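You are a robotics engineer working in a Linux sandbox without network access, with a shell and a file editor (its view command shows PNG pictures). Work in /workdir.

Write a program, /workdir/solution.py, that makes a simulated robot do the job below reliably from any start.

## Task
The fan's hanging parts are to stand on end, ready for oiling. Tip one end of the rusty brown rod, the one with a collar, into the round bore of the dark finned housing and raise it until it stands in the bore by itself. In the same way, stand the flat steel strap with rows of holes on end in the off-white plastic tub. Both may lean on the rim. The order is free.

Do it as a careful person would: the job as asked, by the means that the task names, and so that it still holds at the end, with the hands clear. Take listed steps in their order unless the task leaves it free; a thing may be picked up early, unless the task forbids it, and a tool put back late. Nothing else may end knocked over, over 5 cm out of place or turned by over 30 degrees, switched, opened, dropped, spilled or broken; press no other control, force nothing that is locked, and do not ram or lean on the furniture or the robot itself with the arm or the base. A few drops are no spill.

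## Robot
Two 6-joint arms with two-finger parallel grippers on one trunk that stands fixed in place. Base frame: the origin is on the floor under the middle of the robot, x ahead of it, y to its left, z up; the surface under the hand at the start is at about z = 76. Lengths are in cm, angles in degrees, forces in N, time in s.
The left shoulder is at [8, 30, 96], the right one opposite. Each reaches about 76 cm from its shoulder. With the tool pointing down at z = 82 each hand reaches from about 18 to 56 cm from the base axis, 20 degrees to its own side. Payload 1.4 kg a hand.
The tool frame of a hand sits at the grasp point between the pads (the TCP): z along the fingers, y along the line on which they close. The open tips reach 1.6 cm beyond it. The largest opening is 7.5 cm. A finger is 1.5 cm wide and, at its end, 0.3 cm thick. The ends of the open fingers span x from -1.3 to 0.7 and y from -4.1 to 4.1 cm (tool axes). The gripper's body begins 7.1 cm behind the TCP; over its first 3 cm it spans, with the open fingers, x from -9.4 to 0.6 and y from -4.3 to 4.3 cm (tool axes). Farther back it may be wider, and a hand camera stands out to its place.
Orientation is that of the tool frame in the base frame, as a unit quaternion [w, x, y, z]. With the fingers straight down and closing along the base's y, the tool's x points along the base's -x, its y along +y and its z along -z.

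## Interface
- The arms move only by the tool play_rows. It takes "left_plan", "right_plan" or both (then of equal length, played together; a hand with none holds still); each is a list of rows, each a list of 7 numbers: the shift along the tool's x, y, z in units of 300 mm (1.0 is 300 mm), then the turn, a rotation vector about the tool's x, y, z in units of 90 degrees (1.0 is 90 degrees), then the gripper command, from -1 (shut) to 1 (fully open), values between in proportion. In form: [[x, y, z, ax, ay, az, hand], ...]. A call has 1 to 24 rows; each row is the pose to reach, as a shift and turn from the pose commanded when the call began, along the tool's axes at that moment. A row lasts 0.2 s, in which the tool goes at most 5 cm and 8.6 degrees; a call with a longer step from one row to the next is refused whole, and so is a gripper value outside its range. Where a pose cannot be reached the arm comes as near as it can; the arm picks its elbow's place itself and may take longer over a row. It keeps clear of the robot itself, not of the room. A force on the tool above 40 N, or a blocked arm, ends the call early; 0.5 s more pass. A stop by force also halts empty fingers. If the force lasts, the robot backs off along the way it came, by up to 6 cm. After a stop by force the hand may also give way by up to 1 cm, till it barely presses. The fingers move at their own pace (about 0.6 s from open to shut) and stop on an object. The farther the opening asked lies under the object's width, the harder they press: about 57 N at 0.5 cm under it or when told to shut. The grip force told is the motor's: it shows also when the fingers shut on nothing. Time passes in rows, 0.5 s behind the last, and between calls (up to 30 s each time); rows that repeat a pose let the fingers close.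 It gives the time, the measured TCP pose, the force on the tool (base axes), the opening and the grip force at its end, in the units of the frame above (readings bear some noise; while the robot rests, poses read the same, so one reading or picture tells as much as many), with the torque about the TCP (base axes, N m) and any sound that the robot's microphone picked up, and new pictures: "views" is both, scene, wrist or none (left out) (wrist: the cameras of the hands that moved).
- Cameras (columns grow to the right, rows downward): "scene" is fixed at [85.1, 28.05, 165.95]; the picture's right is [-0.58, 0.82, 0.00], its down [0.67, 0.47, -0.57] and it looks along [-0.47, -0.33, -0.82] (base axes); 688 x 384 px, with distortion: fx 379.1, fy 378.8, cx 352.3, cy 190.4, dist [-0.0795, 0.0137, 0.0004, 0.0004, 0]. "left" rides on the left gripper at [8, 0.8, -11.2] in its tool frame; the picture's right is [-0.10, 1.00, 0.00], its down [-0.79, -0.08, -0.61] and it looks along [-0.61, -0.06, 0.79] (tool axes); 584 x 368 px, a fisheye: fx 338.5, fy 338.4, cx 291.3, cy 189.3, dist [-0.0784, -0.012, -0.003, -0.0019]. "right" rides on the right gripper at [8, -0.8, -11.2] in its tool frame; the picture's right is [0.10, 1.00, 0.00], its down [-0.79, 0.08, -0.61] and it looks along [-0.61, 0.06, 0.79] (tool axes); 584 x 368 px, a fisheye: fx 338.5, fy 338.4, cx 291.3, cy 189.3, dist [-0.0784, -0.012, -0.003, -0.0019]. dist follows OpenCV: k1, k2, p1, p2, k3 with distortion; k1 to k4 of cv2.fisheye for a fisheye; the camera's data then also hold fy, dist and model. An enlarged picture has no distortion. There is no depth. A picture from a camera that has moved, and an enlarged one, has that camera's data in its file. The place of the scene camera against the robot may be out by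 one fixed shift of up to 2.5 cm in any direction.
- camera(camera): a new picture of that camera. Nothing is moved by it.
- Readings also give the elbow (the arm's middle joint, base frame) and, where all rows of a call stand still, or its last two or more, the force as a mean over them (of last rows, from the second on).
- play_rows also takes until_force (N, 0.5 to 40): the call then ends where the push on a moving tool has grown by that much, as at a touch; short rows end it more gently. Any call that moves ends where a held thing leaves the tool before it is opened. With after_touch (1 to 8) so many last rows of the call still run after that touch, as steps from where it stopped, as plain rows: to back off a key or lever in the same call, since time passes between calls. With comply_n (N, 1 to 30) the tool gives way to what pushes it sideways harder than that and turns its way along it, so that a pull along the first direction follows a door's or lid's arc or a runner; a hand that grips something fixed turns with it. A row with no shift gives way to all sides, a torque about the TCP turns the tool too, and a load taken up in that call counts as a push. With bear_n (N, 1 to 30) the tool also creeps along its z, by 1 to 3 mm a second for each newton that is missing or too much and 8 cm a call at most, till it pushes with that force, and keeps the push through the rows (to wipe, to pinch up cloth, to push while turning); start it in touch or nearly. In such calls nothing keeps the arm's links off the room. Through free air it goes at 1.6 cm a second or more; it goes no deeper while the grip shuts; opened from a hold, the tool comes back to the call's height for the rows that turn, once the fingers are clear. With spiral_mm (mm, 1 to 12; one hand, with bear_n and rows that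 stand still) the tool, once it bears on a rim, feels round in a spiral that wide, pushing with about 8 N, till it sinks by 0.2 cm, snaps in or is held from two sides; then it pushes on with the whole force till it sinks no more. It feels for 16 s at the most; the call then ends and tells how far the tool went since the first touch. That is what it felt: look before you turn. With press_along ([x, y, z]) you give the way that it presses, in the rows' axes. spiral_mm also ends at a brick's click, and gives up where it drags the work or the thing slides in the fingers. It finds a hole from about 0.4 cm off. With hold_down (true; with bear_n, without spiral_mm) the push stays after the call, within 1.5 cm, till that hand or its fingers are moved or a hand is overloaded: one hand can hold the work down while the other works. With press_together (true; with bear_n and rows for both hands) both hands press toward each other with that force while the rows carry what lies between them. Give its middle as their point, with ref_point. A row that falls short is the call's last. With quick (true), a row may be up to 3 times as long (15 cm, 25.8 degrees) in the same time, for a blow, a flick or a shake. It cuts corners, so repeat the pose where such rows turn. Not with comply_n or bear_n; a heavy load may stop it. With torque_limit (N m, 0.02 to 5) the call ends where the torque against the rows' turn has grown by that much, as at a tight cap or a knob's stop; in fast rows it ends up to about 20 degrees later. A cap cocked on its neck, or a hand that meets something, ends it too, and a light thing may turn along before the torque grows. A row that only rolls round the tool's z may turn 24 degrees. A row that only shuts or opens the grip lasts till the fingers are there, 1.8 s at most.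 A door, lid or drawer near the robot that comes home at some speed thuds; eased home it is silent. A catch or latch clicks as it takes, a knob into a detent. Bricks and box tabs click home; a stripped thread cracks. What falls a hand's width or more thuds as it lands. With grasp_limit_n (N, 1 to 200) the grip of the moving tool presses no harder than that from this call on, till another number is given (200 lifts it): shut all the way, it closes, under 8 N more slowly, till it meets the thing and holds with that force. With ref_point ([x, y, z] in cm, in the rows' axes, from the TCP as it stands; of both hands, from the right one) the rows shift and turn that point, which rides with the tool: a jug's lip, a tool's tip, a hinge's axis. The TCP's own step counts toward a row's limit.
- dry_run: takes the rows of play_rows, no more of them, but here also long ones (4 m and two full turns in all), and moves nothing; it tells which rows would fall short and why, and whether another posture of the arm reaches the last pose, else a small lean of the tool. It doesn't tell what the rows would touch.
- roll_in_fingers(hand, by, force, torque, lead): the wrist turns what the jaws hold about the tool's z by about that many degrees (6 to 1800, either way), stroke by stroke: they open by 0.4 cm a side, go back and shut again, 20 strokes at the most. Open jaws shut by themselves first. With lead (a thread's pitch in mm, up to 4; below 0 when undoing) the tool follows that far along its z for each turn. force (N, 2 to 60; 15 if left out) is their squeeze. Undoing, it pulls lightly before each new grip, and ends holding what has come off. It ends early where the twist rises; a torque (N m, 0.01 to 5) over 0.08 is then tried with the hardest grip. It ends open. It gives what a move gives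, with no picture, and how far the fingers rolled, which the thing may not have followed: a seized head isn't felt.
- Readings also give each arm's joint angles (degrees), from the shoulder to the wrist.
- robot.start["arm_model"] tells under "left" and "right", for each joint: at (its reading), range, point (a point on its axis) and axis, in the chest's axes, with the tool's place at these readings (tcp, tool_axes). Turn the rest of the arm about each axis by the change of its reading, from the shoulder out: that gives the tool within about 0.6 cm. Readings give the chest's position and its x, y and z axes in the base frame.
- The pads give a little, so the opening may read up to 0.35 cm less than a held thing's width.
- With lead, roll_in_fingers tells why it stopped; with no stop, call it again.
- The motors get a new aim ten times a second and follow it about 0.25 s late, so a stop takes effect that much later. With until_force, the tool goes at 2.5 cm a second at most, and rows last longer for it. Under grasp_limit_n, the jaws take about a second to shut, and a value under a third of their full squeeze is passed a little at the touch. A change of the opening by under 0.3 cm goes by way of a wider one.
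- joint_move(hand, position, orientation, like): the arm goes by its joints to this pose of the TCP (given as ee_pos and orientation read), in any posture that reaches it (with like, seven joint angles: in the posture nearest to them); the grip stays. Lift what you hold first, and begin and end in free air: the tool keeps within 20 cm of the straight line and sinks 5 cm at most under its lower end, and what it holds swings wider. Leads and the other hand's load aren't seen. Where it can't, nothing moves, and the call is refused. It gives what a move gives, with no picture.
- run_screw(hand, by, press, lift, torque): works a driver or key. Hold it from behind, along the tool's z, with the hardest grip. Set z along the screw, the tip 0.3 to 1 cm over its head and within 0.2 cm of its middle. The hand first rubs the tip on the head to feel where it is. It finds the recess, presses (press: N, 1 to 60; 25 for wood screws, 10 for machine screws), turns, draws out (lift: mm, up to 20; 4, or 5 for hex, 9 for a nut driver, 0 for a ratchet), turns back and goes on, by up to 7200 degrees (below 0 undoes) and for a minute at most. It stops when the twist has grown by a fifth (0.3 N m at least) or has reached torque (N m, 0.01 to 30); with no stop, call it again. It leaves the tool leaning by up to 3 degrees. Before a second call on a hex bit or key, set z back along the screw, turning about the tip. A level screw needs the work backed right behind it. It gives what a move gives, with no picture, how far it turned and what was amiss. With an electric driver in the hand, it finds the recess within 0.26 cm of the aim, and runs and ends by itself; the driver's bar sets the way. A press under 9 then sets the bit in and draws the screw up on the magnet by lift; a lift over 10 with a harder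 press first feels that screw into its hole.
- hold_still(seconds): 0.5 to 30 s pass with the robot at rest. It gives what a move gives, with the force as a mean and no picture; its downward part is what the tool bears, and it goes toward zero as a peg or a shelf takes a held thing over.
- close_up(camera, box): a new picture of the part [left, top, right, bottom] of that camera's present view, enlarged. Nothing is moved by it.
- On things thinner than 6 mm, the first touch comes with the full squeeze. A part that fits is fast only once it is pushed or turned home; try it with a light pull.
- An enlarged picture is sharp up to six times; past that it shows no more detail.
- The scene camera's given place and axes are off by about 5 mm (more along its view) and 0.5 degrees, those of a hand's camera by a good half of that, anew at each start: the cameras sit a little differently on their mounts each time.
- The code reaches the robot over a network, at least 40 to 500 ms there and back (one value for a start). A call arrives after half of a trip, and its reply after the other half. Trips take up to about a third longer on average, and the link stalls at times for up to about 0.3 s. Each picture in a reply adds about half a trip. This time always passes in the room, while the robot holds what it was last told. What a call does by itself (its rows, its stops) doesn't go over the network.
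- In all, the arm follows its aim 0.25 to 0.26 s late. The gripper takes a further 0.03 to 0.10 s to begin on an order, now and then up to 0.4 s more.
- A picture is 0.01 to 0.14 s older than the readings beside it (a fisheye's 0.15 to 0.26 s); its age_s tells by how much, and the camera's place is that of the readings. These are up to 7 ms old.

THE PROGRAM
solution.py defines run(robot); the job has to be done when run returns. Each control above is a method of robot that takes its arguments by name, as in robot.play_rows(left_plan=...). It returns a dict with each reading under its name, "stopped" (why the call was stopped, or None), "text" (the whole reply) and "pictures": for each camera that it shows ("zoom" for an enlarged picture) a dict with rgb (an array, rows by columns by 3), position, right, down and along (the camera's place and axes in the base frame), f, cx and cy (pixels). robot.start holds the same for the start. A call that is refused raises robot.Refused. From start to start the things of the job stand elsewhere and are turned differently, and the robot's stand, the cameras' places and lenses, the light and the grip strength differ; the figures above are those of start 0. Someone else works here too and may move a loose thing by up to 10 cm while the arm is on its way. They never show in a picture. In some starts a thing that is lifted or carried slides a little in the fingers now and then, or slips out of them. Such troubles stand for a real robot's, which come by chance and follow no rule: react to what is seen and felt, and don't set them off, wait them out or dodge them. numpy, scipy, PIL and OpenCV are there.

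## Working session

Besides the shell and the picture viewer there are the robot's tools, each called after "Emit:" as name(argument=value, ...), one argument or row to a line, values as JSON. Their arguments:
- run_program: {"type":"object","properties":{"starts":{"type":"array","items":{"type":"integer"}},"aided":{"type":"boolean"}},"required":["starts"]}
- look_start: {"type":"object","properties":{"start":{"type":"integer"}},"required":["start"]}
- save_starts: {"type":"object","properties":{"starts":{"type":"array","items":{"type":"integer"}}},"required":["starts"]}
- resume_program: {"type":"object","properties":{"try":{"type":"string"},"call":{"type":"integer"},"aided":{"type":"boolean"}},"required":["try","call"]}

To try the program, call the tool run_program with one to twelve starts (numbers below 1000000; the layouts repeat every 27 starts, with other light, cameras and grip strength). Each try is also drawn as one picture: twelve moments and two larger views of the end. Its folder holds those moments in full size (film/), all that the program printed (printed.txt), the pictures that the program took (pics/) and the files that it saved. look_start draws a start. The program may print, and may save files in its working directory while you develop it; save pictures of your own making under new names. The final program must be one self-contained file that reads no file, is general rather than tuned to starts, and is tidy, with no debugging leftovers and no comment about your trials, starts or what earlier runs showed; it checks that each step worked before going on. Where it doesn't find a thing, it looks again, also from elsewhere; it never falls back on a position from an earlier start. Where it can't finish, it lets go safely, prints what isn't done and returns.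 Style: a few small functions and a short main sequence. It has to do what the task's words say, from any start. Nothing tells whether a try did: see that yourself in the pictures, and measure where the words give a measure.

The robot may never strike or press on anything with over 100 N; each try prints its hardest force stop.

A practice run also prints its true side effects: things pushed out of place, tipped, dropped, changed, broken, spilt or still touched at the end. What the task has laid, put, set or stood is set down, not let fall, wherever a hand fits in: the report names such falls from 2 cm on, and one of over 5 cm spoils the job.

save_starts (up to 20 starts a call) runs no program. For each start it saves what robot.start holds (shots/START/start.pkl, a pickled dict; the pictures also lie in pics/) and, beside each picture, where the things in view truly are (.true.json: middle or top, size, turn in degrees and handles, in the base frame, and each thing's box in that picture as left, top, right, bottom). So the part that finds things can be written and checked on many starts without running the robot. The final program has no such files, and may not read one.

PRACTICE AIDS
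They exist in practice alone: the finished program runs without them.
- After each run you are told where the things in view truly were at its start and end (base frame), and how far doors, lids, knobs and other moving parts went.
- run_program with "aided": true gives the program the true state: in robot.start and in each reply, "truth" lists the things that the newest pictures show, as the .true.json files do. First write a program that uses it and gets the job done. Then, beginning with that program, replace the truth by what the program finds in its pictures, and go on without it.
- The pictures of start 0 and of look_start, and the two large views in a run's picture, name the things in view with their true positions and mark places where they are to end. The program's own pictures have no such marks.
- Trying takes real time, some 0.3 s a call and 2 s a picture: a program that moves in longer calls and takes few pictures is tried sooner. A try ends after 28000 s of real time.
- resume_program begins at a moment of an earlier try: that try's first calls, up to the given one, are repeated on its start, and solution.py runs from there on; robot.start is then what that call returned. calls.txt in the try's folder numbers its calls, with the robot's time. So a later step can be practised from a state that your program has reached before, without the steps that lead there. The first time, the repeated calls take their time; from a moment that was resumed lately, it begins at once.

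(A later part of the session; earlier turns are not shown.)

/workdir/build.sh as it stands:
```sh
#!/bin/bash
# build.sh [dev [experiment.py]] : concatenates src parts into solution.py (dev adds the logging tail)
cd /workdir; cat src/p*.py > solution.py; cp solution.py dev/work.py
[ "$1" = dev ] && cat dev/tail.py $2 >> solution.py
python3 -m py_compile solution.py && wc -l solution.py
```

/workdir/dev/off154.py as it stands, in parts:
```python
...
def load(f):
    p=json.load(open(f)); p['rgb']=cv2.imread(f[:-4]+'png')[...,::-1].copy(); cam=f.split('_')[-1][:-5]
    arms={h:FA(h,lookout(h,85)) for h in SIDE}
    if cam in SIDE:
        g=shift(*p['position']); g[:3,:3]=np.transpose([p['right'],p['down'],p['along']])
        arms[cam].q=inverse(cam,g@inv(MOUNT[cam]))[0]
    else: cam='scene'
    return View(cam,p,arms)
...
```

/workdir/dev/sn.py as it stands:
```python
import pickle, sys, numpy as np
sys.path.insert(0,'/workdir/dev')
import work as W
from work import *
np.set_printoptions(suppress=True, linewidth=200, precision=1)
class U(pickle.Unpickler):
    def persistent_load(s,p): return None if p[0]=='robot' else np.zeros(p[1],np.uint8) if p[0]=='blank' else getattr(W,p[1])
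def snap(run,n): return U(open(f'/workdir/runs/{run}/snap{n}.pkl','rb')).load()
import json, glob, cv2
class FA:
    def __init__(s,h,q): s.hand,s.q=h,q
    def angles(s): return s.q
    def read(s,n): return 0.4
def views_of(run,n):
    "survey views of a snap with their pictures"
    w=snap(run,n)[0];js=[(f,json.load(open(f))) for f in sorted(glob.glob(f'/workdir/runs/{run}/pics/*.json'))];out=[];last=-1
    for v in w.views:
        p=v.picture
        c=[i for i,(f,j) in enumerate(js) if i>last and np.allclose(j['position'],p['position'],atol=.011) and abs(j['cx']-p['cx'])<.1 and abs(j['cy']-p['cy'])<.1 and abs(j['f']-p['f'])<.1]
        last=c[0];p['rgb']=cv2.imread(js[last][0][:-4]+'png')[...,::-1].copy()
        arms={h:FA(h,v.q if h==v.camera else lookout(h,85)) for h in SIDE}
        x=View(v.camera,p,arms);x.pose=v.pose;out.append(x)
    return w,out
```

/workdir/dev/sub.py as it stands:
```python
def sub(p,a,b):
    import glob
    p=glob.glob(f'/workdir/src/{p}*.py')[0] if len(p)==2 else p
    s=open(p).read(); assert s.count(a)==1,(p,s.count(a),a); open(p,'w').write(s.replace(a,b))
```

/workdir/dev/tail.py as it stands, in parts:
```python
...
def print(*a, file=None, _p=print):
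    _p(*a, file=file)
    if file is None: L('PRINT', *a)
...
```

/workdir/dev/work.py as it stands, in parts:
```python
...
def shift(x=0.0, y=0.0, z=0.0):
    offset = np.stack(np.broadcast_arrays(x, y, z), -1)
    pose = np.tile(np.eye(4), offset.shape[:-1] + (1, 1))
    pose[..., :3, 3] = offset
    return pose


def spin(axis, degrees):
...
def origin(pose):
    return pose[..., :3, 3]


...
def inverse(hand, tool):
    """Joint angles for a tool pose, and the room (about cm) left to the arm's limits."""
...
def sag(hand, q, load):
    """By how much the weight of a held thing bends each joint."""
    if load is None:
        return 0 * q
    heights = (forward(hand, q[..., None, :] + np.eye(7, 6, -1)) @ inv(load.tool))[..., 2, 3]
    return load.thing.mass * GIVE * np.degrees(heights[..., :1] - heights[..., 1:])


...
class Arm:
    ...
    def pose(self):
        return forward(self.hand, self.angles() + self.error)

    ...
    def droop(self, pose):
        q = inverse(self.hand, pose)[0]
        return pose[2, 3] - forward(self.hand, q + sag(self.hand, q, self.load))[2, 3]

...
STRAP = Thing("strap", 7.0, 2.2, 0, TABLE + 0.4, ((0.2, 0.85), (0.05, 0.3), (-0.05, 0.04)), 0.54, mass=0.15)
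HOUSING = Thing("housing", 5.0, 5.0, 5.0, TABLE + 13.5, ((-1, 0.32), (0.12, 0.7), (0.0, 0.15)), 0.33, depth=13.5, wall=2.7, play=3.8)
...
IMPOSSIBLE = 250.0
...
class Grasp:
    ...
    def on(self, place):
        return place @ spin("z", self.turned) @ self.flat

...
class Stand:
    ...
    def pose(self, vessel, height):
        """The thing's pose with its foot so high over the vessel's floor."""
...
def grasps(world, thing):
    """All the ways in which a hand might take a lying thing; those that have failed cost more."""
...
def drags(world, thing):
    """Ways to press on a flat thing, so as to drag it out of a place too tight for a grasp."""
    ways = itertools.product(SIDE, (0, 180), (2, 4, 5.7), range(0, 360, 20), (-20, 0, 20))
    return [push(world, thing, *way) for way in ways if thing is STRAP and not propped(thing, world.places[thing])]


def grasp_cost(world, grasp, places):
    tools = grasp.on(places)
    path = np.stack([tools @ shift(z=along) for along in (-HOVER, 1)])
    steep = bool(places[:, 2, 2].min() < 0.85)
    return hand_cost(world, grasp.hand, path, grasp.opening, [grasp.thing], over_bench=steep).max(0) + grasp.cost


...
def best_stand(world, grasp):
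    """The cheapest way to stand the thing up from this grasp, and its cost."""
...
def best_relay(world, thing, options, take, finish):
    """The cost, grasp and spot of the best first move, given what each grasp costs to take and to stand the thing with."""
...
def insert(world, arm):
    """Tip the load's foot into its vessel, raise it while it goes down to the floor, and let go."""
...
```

View /tmp/free.png

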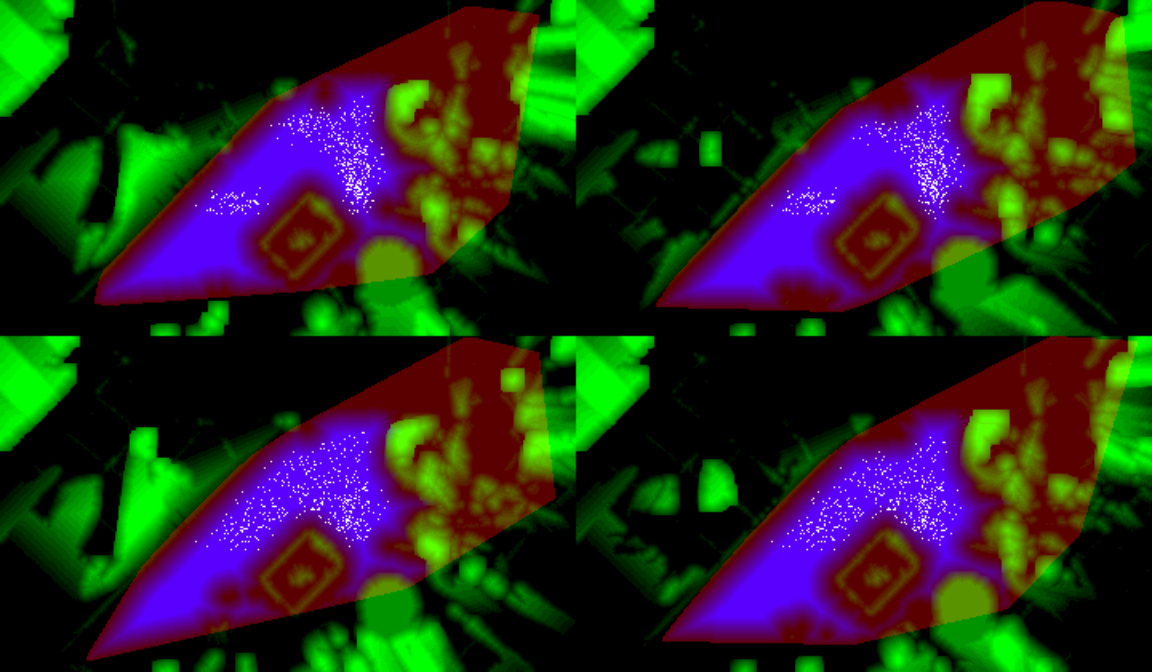

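```bash
cd /workdir; cat > /tmp/a.py <<'E'
import sys; sys.path.insert(0,'/workdir/dev')
from sn import *
def gd(g):
    e = Rotation.from_matrix((spin('x', 180) @ g.flat)[:3, :3]).as_euler('XYZ', degrees=True)
    return f'{"PUSH "*g.pushing}{g.hand[0]} turn{g.turned} off{g.offset} side{e[0]:.0f} pitch{e[1]:.0f}'
for n in (36,199,232):
    w=snap('056_start159',n)[0]; thing=STRAP
    now, options = w.places[thing], [*grasps(w, thing), *drags(w, thing)]
    finish = np.array([best_stand(w, g)[0] if g.for_standing else np.inf for g in options])
    take = np.array([grasp_cost(w, g, now[None])[0] for g in options])
    print(n,'finish',[(gd(options[i]),round(finish[i],1)) for i in np.argsort(finish)[:4]])
    print('  take',[(gd(options[i]),round(take[i],1)) for i in np.argsort(take)[:4]])
    print('  take grasp',[(gd(options[i]),round(take[i],1)) for i in np.argsort(take) if not options[i].pushing][:4])
    r=best_relay(w,thing,options,take,finish); print('  relay',r[0],r[1] and gd(r[1]),r[2] is not None and origin(r[2]))
    for g in options:
        if not g.pushing and g.hand=='left' and g.offset in(0,) and n==36:
            t=g.on(now); q,sp=inverse('left',np.stack([t@shift(z=-8),t@shift(z=1)])); print('   ',gd(g),q[1],sp)
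E
python3 /tmp/a.py; grep -E "look|find" runs/056_start159/log.txt | tail -12
```

```text
36 finish [('r turn0 off4.7 side-0 pitch22', np.float64(1.0)), ('r turn180 off4.7 side-0 pitch22', np.float64(1.0)), ('r turn180 off4.7 side-0 pitch30', np.float64(1.0)), ('r turn0 off4.7 side-0 pitch30', np.float64(1.0))]
  take [('PUSH l turn0 off4 side-13 pitch-15', np.float64(5.6)), ('PUSH l turn0 off5.7 side-17 pitch-10', np.float64(5.6)), ('PUSH l turn0 off4 side-0 pitch20', np.float64(5.7)), ('PUSH l turn180 off5.7 side17 pitch10', np.float64(5.8))]
  take grasp [('l turn180 off-4 side-0 pitch-20', np.float64(19.3)), ('l turn0 off4.7 side-0 pitch22', np.float64(20.1)), ('l turn0 off4.7 side-0 pitch12', np.float64(20.4)), ('l turn180 off-4 side-0 pitch-10', np.float64(25.2))]
  relay 762.1153951049722 l turn0 off0 side-0 pitch0 [30.2 11.1 76.4]
    l turn0 off0 side-0 pitch-20 [ -16.5   84.4   13.8   91.4  -17.7 -119. ] [-4.8 -1.8]
    l turn0 off0 side-0 pitch-10 [ -19.5   78.9   24.5   80.8   -9.1 -114.8] [-2.1  0.2]
    l turn0 off0 side-0 pitch0 [ -22.6   69.    45.8   65.2   -0.  -111.4] [0.4 1.7]
    l turn0 off0 side-0 pitch12 [ -26.3   64.3   57.6   54.4   11.4 -108. ] [2.7 2.5]
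    l turn0 off0 side-0 pitch22 [ -29.3   62.9   63.8   47.4   21.2 -105.8] [4.1 3. ]
    l turn0 off0 side-0 pitch30 [ -31.4   63.    67.2   42.6   29.2 -104.4] [4.9 3.4]
    l turn180 off0 side-0 pitch-20 [-20.6  67.3  47.7  56.7  18.3  65.2] [1.6 2.2]
    l turn180 off0 side-0 pitch-10 [-17.5  76.6  29.3  69.7   8.9  63.2] [-0.6  0.5]
    l turn180 off0 side-0 pitch0 [-14.7  85.   13.8  81.2   0.   60.7] [-3.  -1.5]
    l turn180 off0 side-0 pitch12 [-11.6  86.3  13.8  86.4 -10.1  57. ] [-6.3 -4. ]
    l turn180 off0 side-0 pitch22 [ -9.4  88.   13.8  91.2 -18.   53.3] [-9.2 -6.2]
    l turn180 off0 side-0 pitch30 [ -7.9  89.6  13.8  95.4 -23.8  49.9] [-11.5  -8. ]
199 finish [('r turn0 off4.7 side-0 pitch22', np.float64(1.0)), ('r turn180 off4.7 side-0 pitch22', np.float64(1.0)), ('r turn180 off4.7 side-0 pitch30', np.float64(1.1)), ('r turn0 off4.7 side-0 pitch30', np.float64(1.1))]
  take [('PUSH l turn0 off5.7 side-13 pitch-15', np.float64(4.5)), ('PUSH l turn0 off5.7 side-0 pitch20', np.float64(4.5)), ('PUSH l turn0 off5.7 side-13 pitch-15', np.float64(4.6)), ('PUSH l turn0 off5.7 side-0 pitch0', np.float64(4.6))]
  take grasp [('l turn0 off4.7 side-0 pitch22', np.float64(16.5)), ('l turn0 off4.7 side-0 pitch12', np.float64(17.1)), ('l turn180 off-4 side-0 pitch-20', np.float64(18.9)), ('l turn0 off4.7 side-0 pitch30', np.float64(19.9))]
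  relay 762.0133721104261 l turn0 off0 side-0 pitch0 [42.5  6.5 76.4]
232 finish [('r turn0 off4.7 side-0 pitch22', np.float64(1.0)), ('r turn180 off4.7 side-0 pitch22', np.float64(1.0)), ('r turn180 off4.7 side-0 pitch30', np.float64(1.1)), ('r turn0 off4.7 side-0 pitch30', np.float64(1.1))]
  take [('PUSH l turn0 off5.7 side-0 pitch20', np.float64(4.7)), ('PUSH l turn0 off5.7 side-13 pitch-15', np.float64(4.8)), ('PUSH l turn0 off5.7 side-13 pitch-15', np.float64(4.8)), ('PUSH l turn0 off5.7 side-0 pitch0', np.float64(4.8))]
  take grasp [('l turn180 off-4 side-0 pitch-10', np.float64(21.3)), ('l turn0 off4.7 side-0 pitch12', np.float64(22.0)), ('l turn0 off4.7 side-0 pitch0', np.float64(23.4)), ('l turn0 off-4 side-0 pitch12', np.float64(23.9))]
  relay 34.52131731370136 PUSH l turn0 off5.7 side-0 pitch0 [56.3 18.1 76.4]
143   268s   look housing 0.61 moved 0.1 [78.9 31.5 89.5] hd 0 tilt -0  
199   354s     find tub 0.71
199   354s     find strap 0.84
232   426s     find tub 0.70
232   426s     find strap 0.82
237   446s   look strap 0.74 moved 0.4 [56.2 13.4 76.4] hd 47 tilt -0 matches 322 
241   450s   look strap 0.68 moved 0.1 [56.2 13.4 76.4] hd 47 tilt -0 matches 331 
261   476s   look strap 0.72 moved 1.5 [56.5 17.1 76.4] hd 43 tilt -0 matches 255 
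265   480s   look strap 0.61 moved 0.1 [56.5 17.1 76.4] hd 43 tilt -0 matches 200 
301   536s   look strap 0.82 moved 0.6 [40.2  8.5 76.4] hd -13 tilt -0 matches 375 
307   542s   look strap 0.81 moved 0.1 [40.1  8.5 76.4] hd -13 tilt -0 matches 364 
324   570s   look tub 0.84 moved 0.3 [ 81.6 -13.2  84.7] hd 0 tilt -0  
```

```bash
cd /workdir/dev; python3 - <<'E'
from sub import sub
sub('p5','''    useful = (finish < min(finish.min() + 4, IMPOSSIBLE)) | (take < min(take.min() + 8, IMPOSSIBLE))
''','''    gripping = np.array([not grasp.pushing for grasp in options])
    easiest = np.where(gripping, take[gripping].min(), take.min())
    useful = (finish < min(finish.min() + 4, IMPOSSIBLE)) | (take < np.minimum(easiest + 8, IMPOSSIBLE))
''')
E
cd ..; ./build.sh dev; python3 /tmp/a.py | grep relay; cat > /tmp/b.py <<'E'
import sys; sys.path.insert(0,'/workdir/dev')
from sn import *
w,a,g=snap('056_start150',127)
c,st=best_stand(w,a.load); print(c,st.facing,st.leaning)
for h in (19.5,18.5,15.5,10,0):
    t=st.pose(w.places[HOUSING],h)@a.load.tool; q,sp=inverse('left',t); print(h,origin(t),q,sp,'cmd',q-a.error-sag('left',q,a.load),'droop',a.droop(t))
print(a.error)
E
python3 /tmp/b.py; sed -n 128,140p runs/056_start150/calls.txt; grep -A40 STOPPED runs/056_start150/log.txt | grep -E "PLAN|HOVER|sink|trace" | cut -c1-200; grep -h blocked runs/04[1-9]_*/log.txt runs/05*_*/log.txt | grep -c STOPPED;  grep -l blocked runs/04[1-9]_*/log.txt runs/05*_*/log.txt
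```

```text
1519 solution.py
  relay 30.226515648743273 PUSH l turn0 off4 side-13 pitch-15 [56.3 22.2 76.4]
  relay 27.05968620743799 PUSH l turn0 off5.7 side-0 pitch0 [56.3 22.1 76.4]
  relay 28.807692223854932 PUSH l turn0 off5.7 side-0 pitch0 [56.3 27.1 76.4]
0.8528846962798549 -169.6058252510842 100.39417474891579
19.5 [ 50.2  59.1 113.2] [ 43.9   9.5 104.7 -24.2 -33.6   9. ] 13.611209299959944 cmd [ 42.7   8.4 102.  -33.4 -34.4   9.8] droop 4.462318032516194
18.5 [ 50.2  59.1 112.2] [ 43.9   9.9 106.5 -26.4 -33.6   9. ] 13.611209299959944 cmd [ 42.7   8.8 103.8 -35.6 -34.4   9.8] droop 4.4496542228794596
15.5 [ 50.2  59.1 109.2] [ 43.9  11.7 111.4 -33.1 -33.6   9. ] 13.611209299959944 cmd [ 42.7  10.6 108.8 -42.3 -34.4   9.8] droop 4.400015363774102
10 [ 50.1  59.6 103.7] [ 44.6  17.5 117.8 -45.3 -34.2   9. ] 10.674522058196391 cmd [ 43.3  16.4 115.2 -54.5 -35.    9.8] droop 4.254474618439417
0 [49.9 60.7 93.7] [ 46.   33.8 122.3 -66.1 -35.6   9. ] 5.476585922567981 cmd [ 44.7  32.7 120.  -75.2 -36.4   9.8] droop 3.923772015444584
[ 1.3 -0.4  1.1  3.9  0.8 -0.5]
128 219.9 s play_rows
129 220.1 s camera
130 226.7 s play_rows
131 232.1 s play_rows
132 233.9 s play_rows
133 234.0 s close_up
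134 234.3 s camera
135 235.5 s play_rows
136 237.0 s play_rows
137 237.9 s joint_move
138 240.0 s play_rows
139 240.1 s camera
140 246.8 s play_rows
141   250s   before sink l w 2.33 g 58 F [-5.4  4.  -4.7] lag [ 0.2 -0.2 -1. ] q4 -2.0/-1.3 | load [39.9  8.5 85.6] hd 134 tilt 0 
153   261s   trace 2.4/-0.4/3 1.9/-0.4/3 1.8/0.1/3 1.8/0.5/5 1.7/0.9/3 1.7/1.4/7 1.6/1.8/9
153   261s   sink -> 0.0 l w 2.33 g 57 F [ 3.9 -3.4  6.8] lag [ 0.6 -0.5  1.8] q4 1.4/-1.3 | load [39.9  8.3 77.4] hd 133 tilt 0 
189   331s PLAN rod take 0.4 l turn0 off1 side-0 pitch0 STAND (1s)
205   367s   trace 3.4/0.7/2 2.8/0.7/2 2.3/0.7/3 1.8/0.6/2 1.7/1.1/4 1.6/1.5/5 1.6/2.0/8
205   367s   sink -> -0.0 l w 5.36 g 0 F [-2.8  2.1  7.2] lag [ 0.4 -0.1  2. ] 
217   386s   HOVER face-150 lean225 tilt9/9 cost 2.7 l w 2.28 g 58 F [ 0.7 -0.3 -0.7] lag [-0.  -0.1 -4.8] q4 6.8/6.1
218   387s   before sink l w 2.28 g 58 F [-0.5 -0.6 -3.5] lag [-0.1 -0.2 -4.9] q4 6.6/6.1 | load [ 51.7  58.8 109.4] hd -106 tilt 81 
235   402s   trace 16.8/-1.0/3 16.7/-0.5/5 16.7/-0.0/2 16.6/0.4/2 16.6/0.9/3 16.5/1.3/4 16.5/1.8/4
235   402s   sink -> 0.8 l w 2.20 g 54 F [-1.8 -0.5  3.8] lag [0.3 0.1 1.8] q4 -0.8/6.1 | load [52.1 60.4 91.8] hd -101 tilt 82 
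4
runs/045_start104/log.txt
runs/048_start123/log.txt
runs/056_start150/log.txt
```

```bash
cd /workdir; diff -r src dev/src_v10; for r in 045_start104 048_start123; do grep -B3 -A1 "STOPPED.*blocked" runs/$r/log.txt | cut -c1-200; echo; done
```

```text
diff -r src/p5_plan.py dev/src_v10/p5_plan.py
274,276c274
<     gripping = np.array([not grasp.pushing for grasp in options])
<     easiest = np.where(gripping, take[gripping].min(), take.min())
<     useful = (finish < min(finish.min() + 4, IMPOSSIBLE)) | (take < np.minimum(easiest + 8, IMPOSSIBLE))
---
>     useful = (finish < min(finish.min() + 4, IMPOSSIBLE)) | (take < min(take.min() + 8, IMPOSSIBLE))
133   363s   look strap 0.64 moved 0.1 [10.3 48.5 76.4] hd 62 tilt -0 matches 105 TRUE [ 9.1 48.7 76.2] yaw 154.0 tilt 0 z [76.0, 76.4]
143   380s   trace 2.8/0.0/3 2.4/0.1/2 2.2/0.3/3 2.2/0.6/6 2.2/1.0/11 2.2/1.3/12 2.1/1.7/14
143   380s   sink -> 0.4 l w 0.36 g 0 F [-0.6 -0.2 14.2] lag [0.2 0.7 1.7] 
153   390s STOPPED play_rows stopped in row 1 (left hand): the arm was blocked (forearm on somethin [(0.4, 0.0), (0.43, 0.0)] []
154   391s PRINT stopped in row 1 (left hand): the arm was blocked (forearm on something outside); the commanded pose is now the measured one
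157   396s STOPPED play_rows stopped in row 6 (left hand): the arm was blocked; the commanded pose  [(4.96, 0.1), (0.43, 0.1)] []
158   397s PRINT stopped in row 6 (left hand): the arm was blocked; the commanded pose is now the measured one

140   293s   look housing 0.76 moved 0.2 [51.1 56.8 89.5] hd 0 tilt -0  
141   293s   swung rod -1.0
141   293s   HOVER face-170 lean270 tilt9/9 cost 0.8 l w 2.36 g 58 F [ 1.3  0.  -3.2] lag [ 0.2  0.  -4.1] q4 6.2/5.4
142   296s STOPPED play_rows stopped in row 2 (left hand): the arm was blocked; the commanded pose  [(2.36, 57.3), (0.55, 0.1)] []
143   296s PRINT stopped in row 2 (left hand): the arm was blocked; the commanded pose is now the measured one
```

```bash
cd /workdir; cp -r src dev/src_v11; cat > dev/e4.py <<'E'


def _run(robot):
    s = robot.start
    print(s['text'][:1200], file=_log)
    r = robot.hold_still(seconds=2)
    print(r['text'][:700], file=_log)
    robot.camera(camera='scene')
E
./build.sh dev dev/e4.py
```

```text
1527 solution.py
```

Emit:
resume_program(
  try="056_start150",
  call=136,
)

```text
start 150: the program ran to its end; ended at 240 s after 2 calls; force stops 0; side effects: down rod is still touched; picture: runs/057_start150/film.png
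truly, at the start (base frame, cm): short rusty down-rod middle [40.9, 7.6, 77.5], turned -50.0 degrees; bore of the finned housing top [53.4, 55.5, 75.9], turned 135.0 degrees; slotted strap middle [19.9, 41.6, 76.2], turned 88.0 degrees; plastic tub middle [57.5, 12.0, 80.3], turned 110.0 degrees; parts tray middle [42.4, 28.3, 77.2], turned 135.0 degrees; slot insulating paper middle [57.4, 41.6, 76.0]; leather wallet middle [66.5, 36.4, 77.4], turned 121.0 degrees; finned motor housing middle [54.9, 57.0, 82.7], turned 135.0 degrees; thin screwdriver middle [35.0, 59.9, 76.6], turned -98.0 degrees; hexagonal pot middle [30.3, 67.7, 78.0], turned 141.0 degrees; oil can middle [81.0, -16.6, 85.3], turned 155.0 degrees; burnt fan stator middle [83.4, 31.1, 83.7], turned 155.0 degrees; burnt fan bottom cover middle [83.4, 31.1, 77.8], turned 155.0 degrees
truly, at the end (base frame, cm): short rusty down-rod middle [52.2, 57.4, 102.1], turned 69.0 degrees; slotted strap middle [62.3, 11.3, 83.2], turned 79.0 degrees; plastic tub middle [58.5, 12.1, 80.3], turned 108.0 degrees; finned motor housing middle [54.9, 57.0, 82.7], turned 135.0 degrees; thin screwdriver middle [35.0, 59.9, 76.6], turned -98.0 degrees; slot insulating paper middle [57.4, 41.6, 76.0]; old fan top cover middle [41.4, 79.3, 81.7], turned 135.0 degrees; old fan stator middle [41.4, 79.3, 83.7], turned 135.0 degrees; old fan bottom cover middle [41.4, 79.3, 77.8], turned 135.0 degrees; hexagonal pot middle [30.3, 67.7, 78.0], turned 141.0 degrees; leather wallet middle [66.5, 36.4, 77.4], turned 121.0 degrees; parts tray middle [42.4, 28.3, 77.2], turned 135.0 degrees; short screwdriver middle [22.8, 72.5, 77.0], turned -83.0 degrees
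truly, parts that move: combination pliers handle turns from 0 (shut) to 32 (open) degrees: 0 at the start, 0 to 0 on the way, 0 at the end
```

```bash
cd /workdir; d=$(ls -d runs/057*); cat $d/log.txt; ls $d/pics | tail -5
```

```text
t: 237.0
left_ee_pos: [51.05, 58.3, 107.38]
left_orientation: [0.693, -0.119, 0.711, -0.014]
left_contact_force: [0.4, -1.0, -2.2]
left_moment: [0.08, -0.06, 0.0]
left_gripper_width: 2.36
left_grasp_force: 57.7
left_joint angles: [-43.0, 13.6, 0.0, 110.9, -31.7, 55.4, 9.0]
left_elbow: [12.37, 35.64, 121.82]
right_ee_pos: [8.01, -52.33, 103.51]
right_orientation: [0.04, 0.674, 0.737, -0.038]
right_contact_force: [-0.3, -0.7, 0.8]
right_moment: [-0.03, -0.02, -0.03]
right_gripper_width: 0.37
right_grasp_force: 0.2
right_joint angles: [-84.8, -5.3, 0.0, 96.2, 82.8, 90.1, 0.0]
right_elbow: [6.22, -29.97, 122.34]
left joints allow a turn about the tool's z of: [120.0, -100.0]
chest position: [0.0, 0.02, 96.0]
chest axes: [[1.0, 0.0, -0.0001], [0.0, 1.0, -0.0001], [0.0001, 0.0001, 1.0]]
stops so far: 1
stopped in row 2 (left hand): the arm was blocked; the commanded pose is now the measured one
t: 239.7
left_ee_pos: [51.04, 58.3, 107.35]
left_orientation: [0.692, -0.119, 0.711, -0.014]
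left_contact_force: [0.4, 0.1, -2.2]
left_mean force: [0.19, 0.29, -2.34]
left_moment: [-0.01, 0.0, -0.01]
left_gripper_width: 2.36
left_grasp_force: 56.7
left_joint angles: [-43.0, 13.6, 0.0, 110.9, -31.7, 55.3, 9.0]
left_elbow: [12.37, 35.64, 121.82]
right_ee_pos: [8.01, -52.33, 103.51]
right_orientation: [0.039, 0.674, 0.737, -0.037]
right_contact_force: [0.6, -0.5, 0.2]
right_mean force: [0.0, 0.18, 0.03]
right_moment: [0.0, -0.02, 0.02]
right_gripper_width: 0.37
right_grasp_force: 0.1
right_joint angles: [-84.8, -5.3, 0.0, 96.2, 82.8, 90.1, 0.0]
right_elbow: [6.22, -29.97, 122.34]
chest position
  2   240s END rss 98 MB
166_scene.json
166_scene.png
```

```bash
cd /workdir; ./build.sh dev
```

```text
1519 solution.py
```

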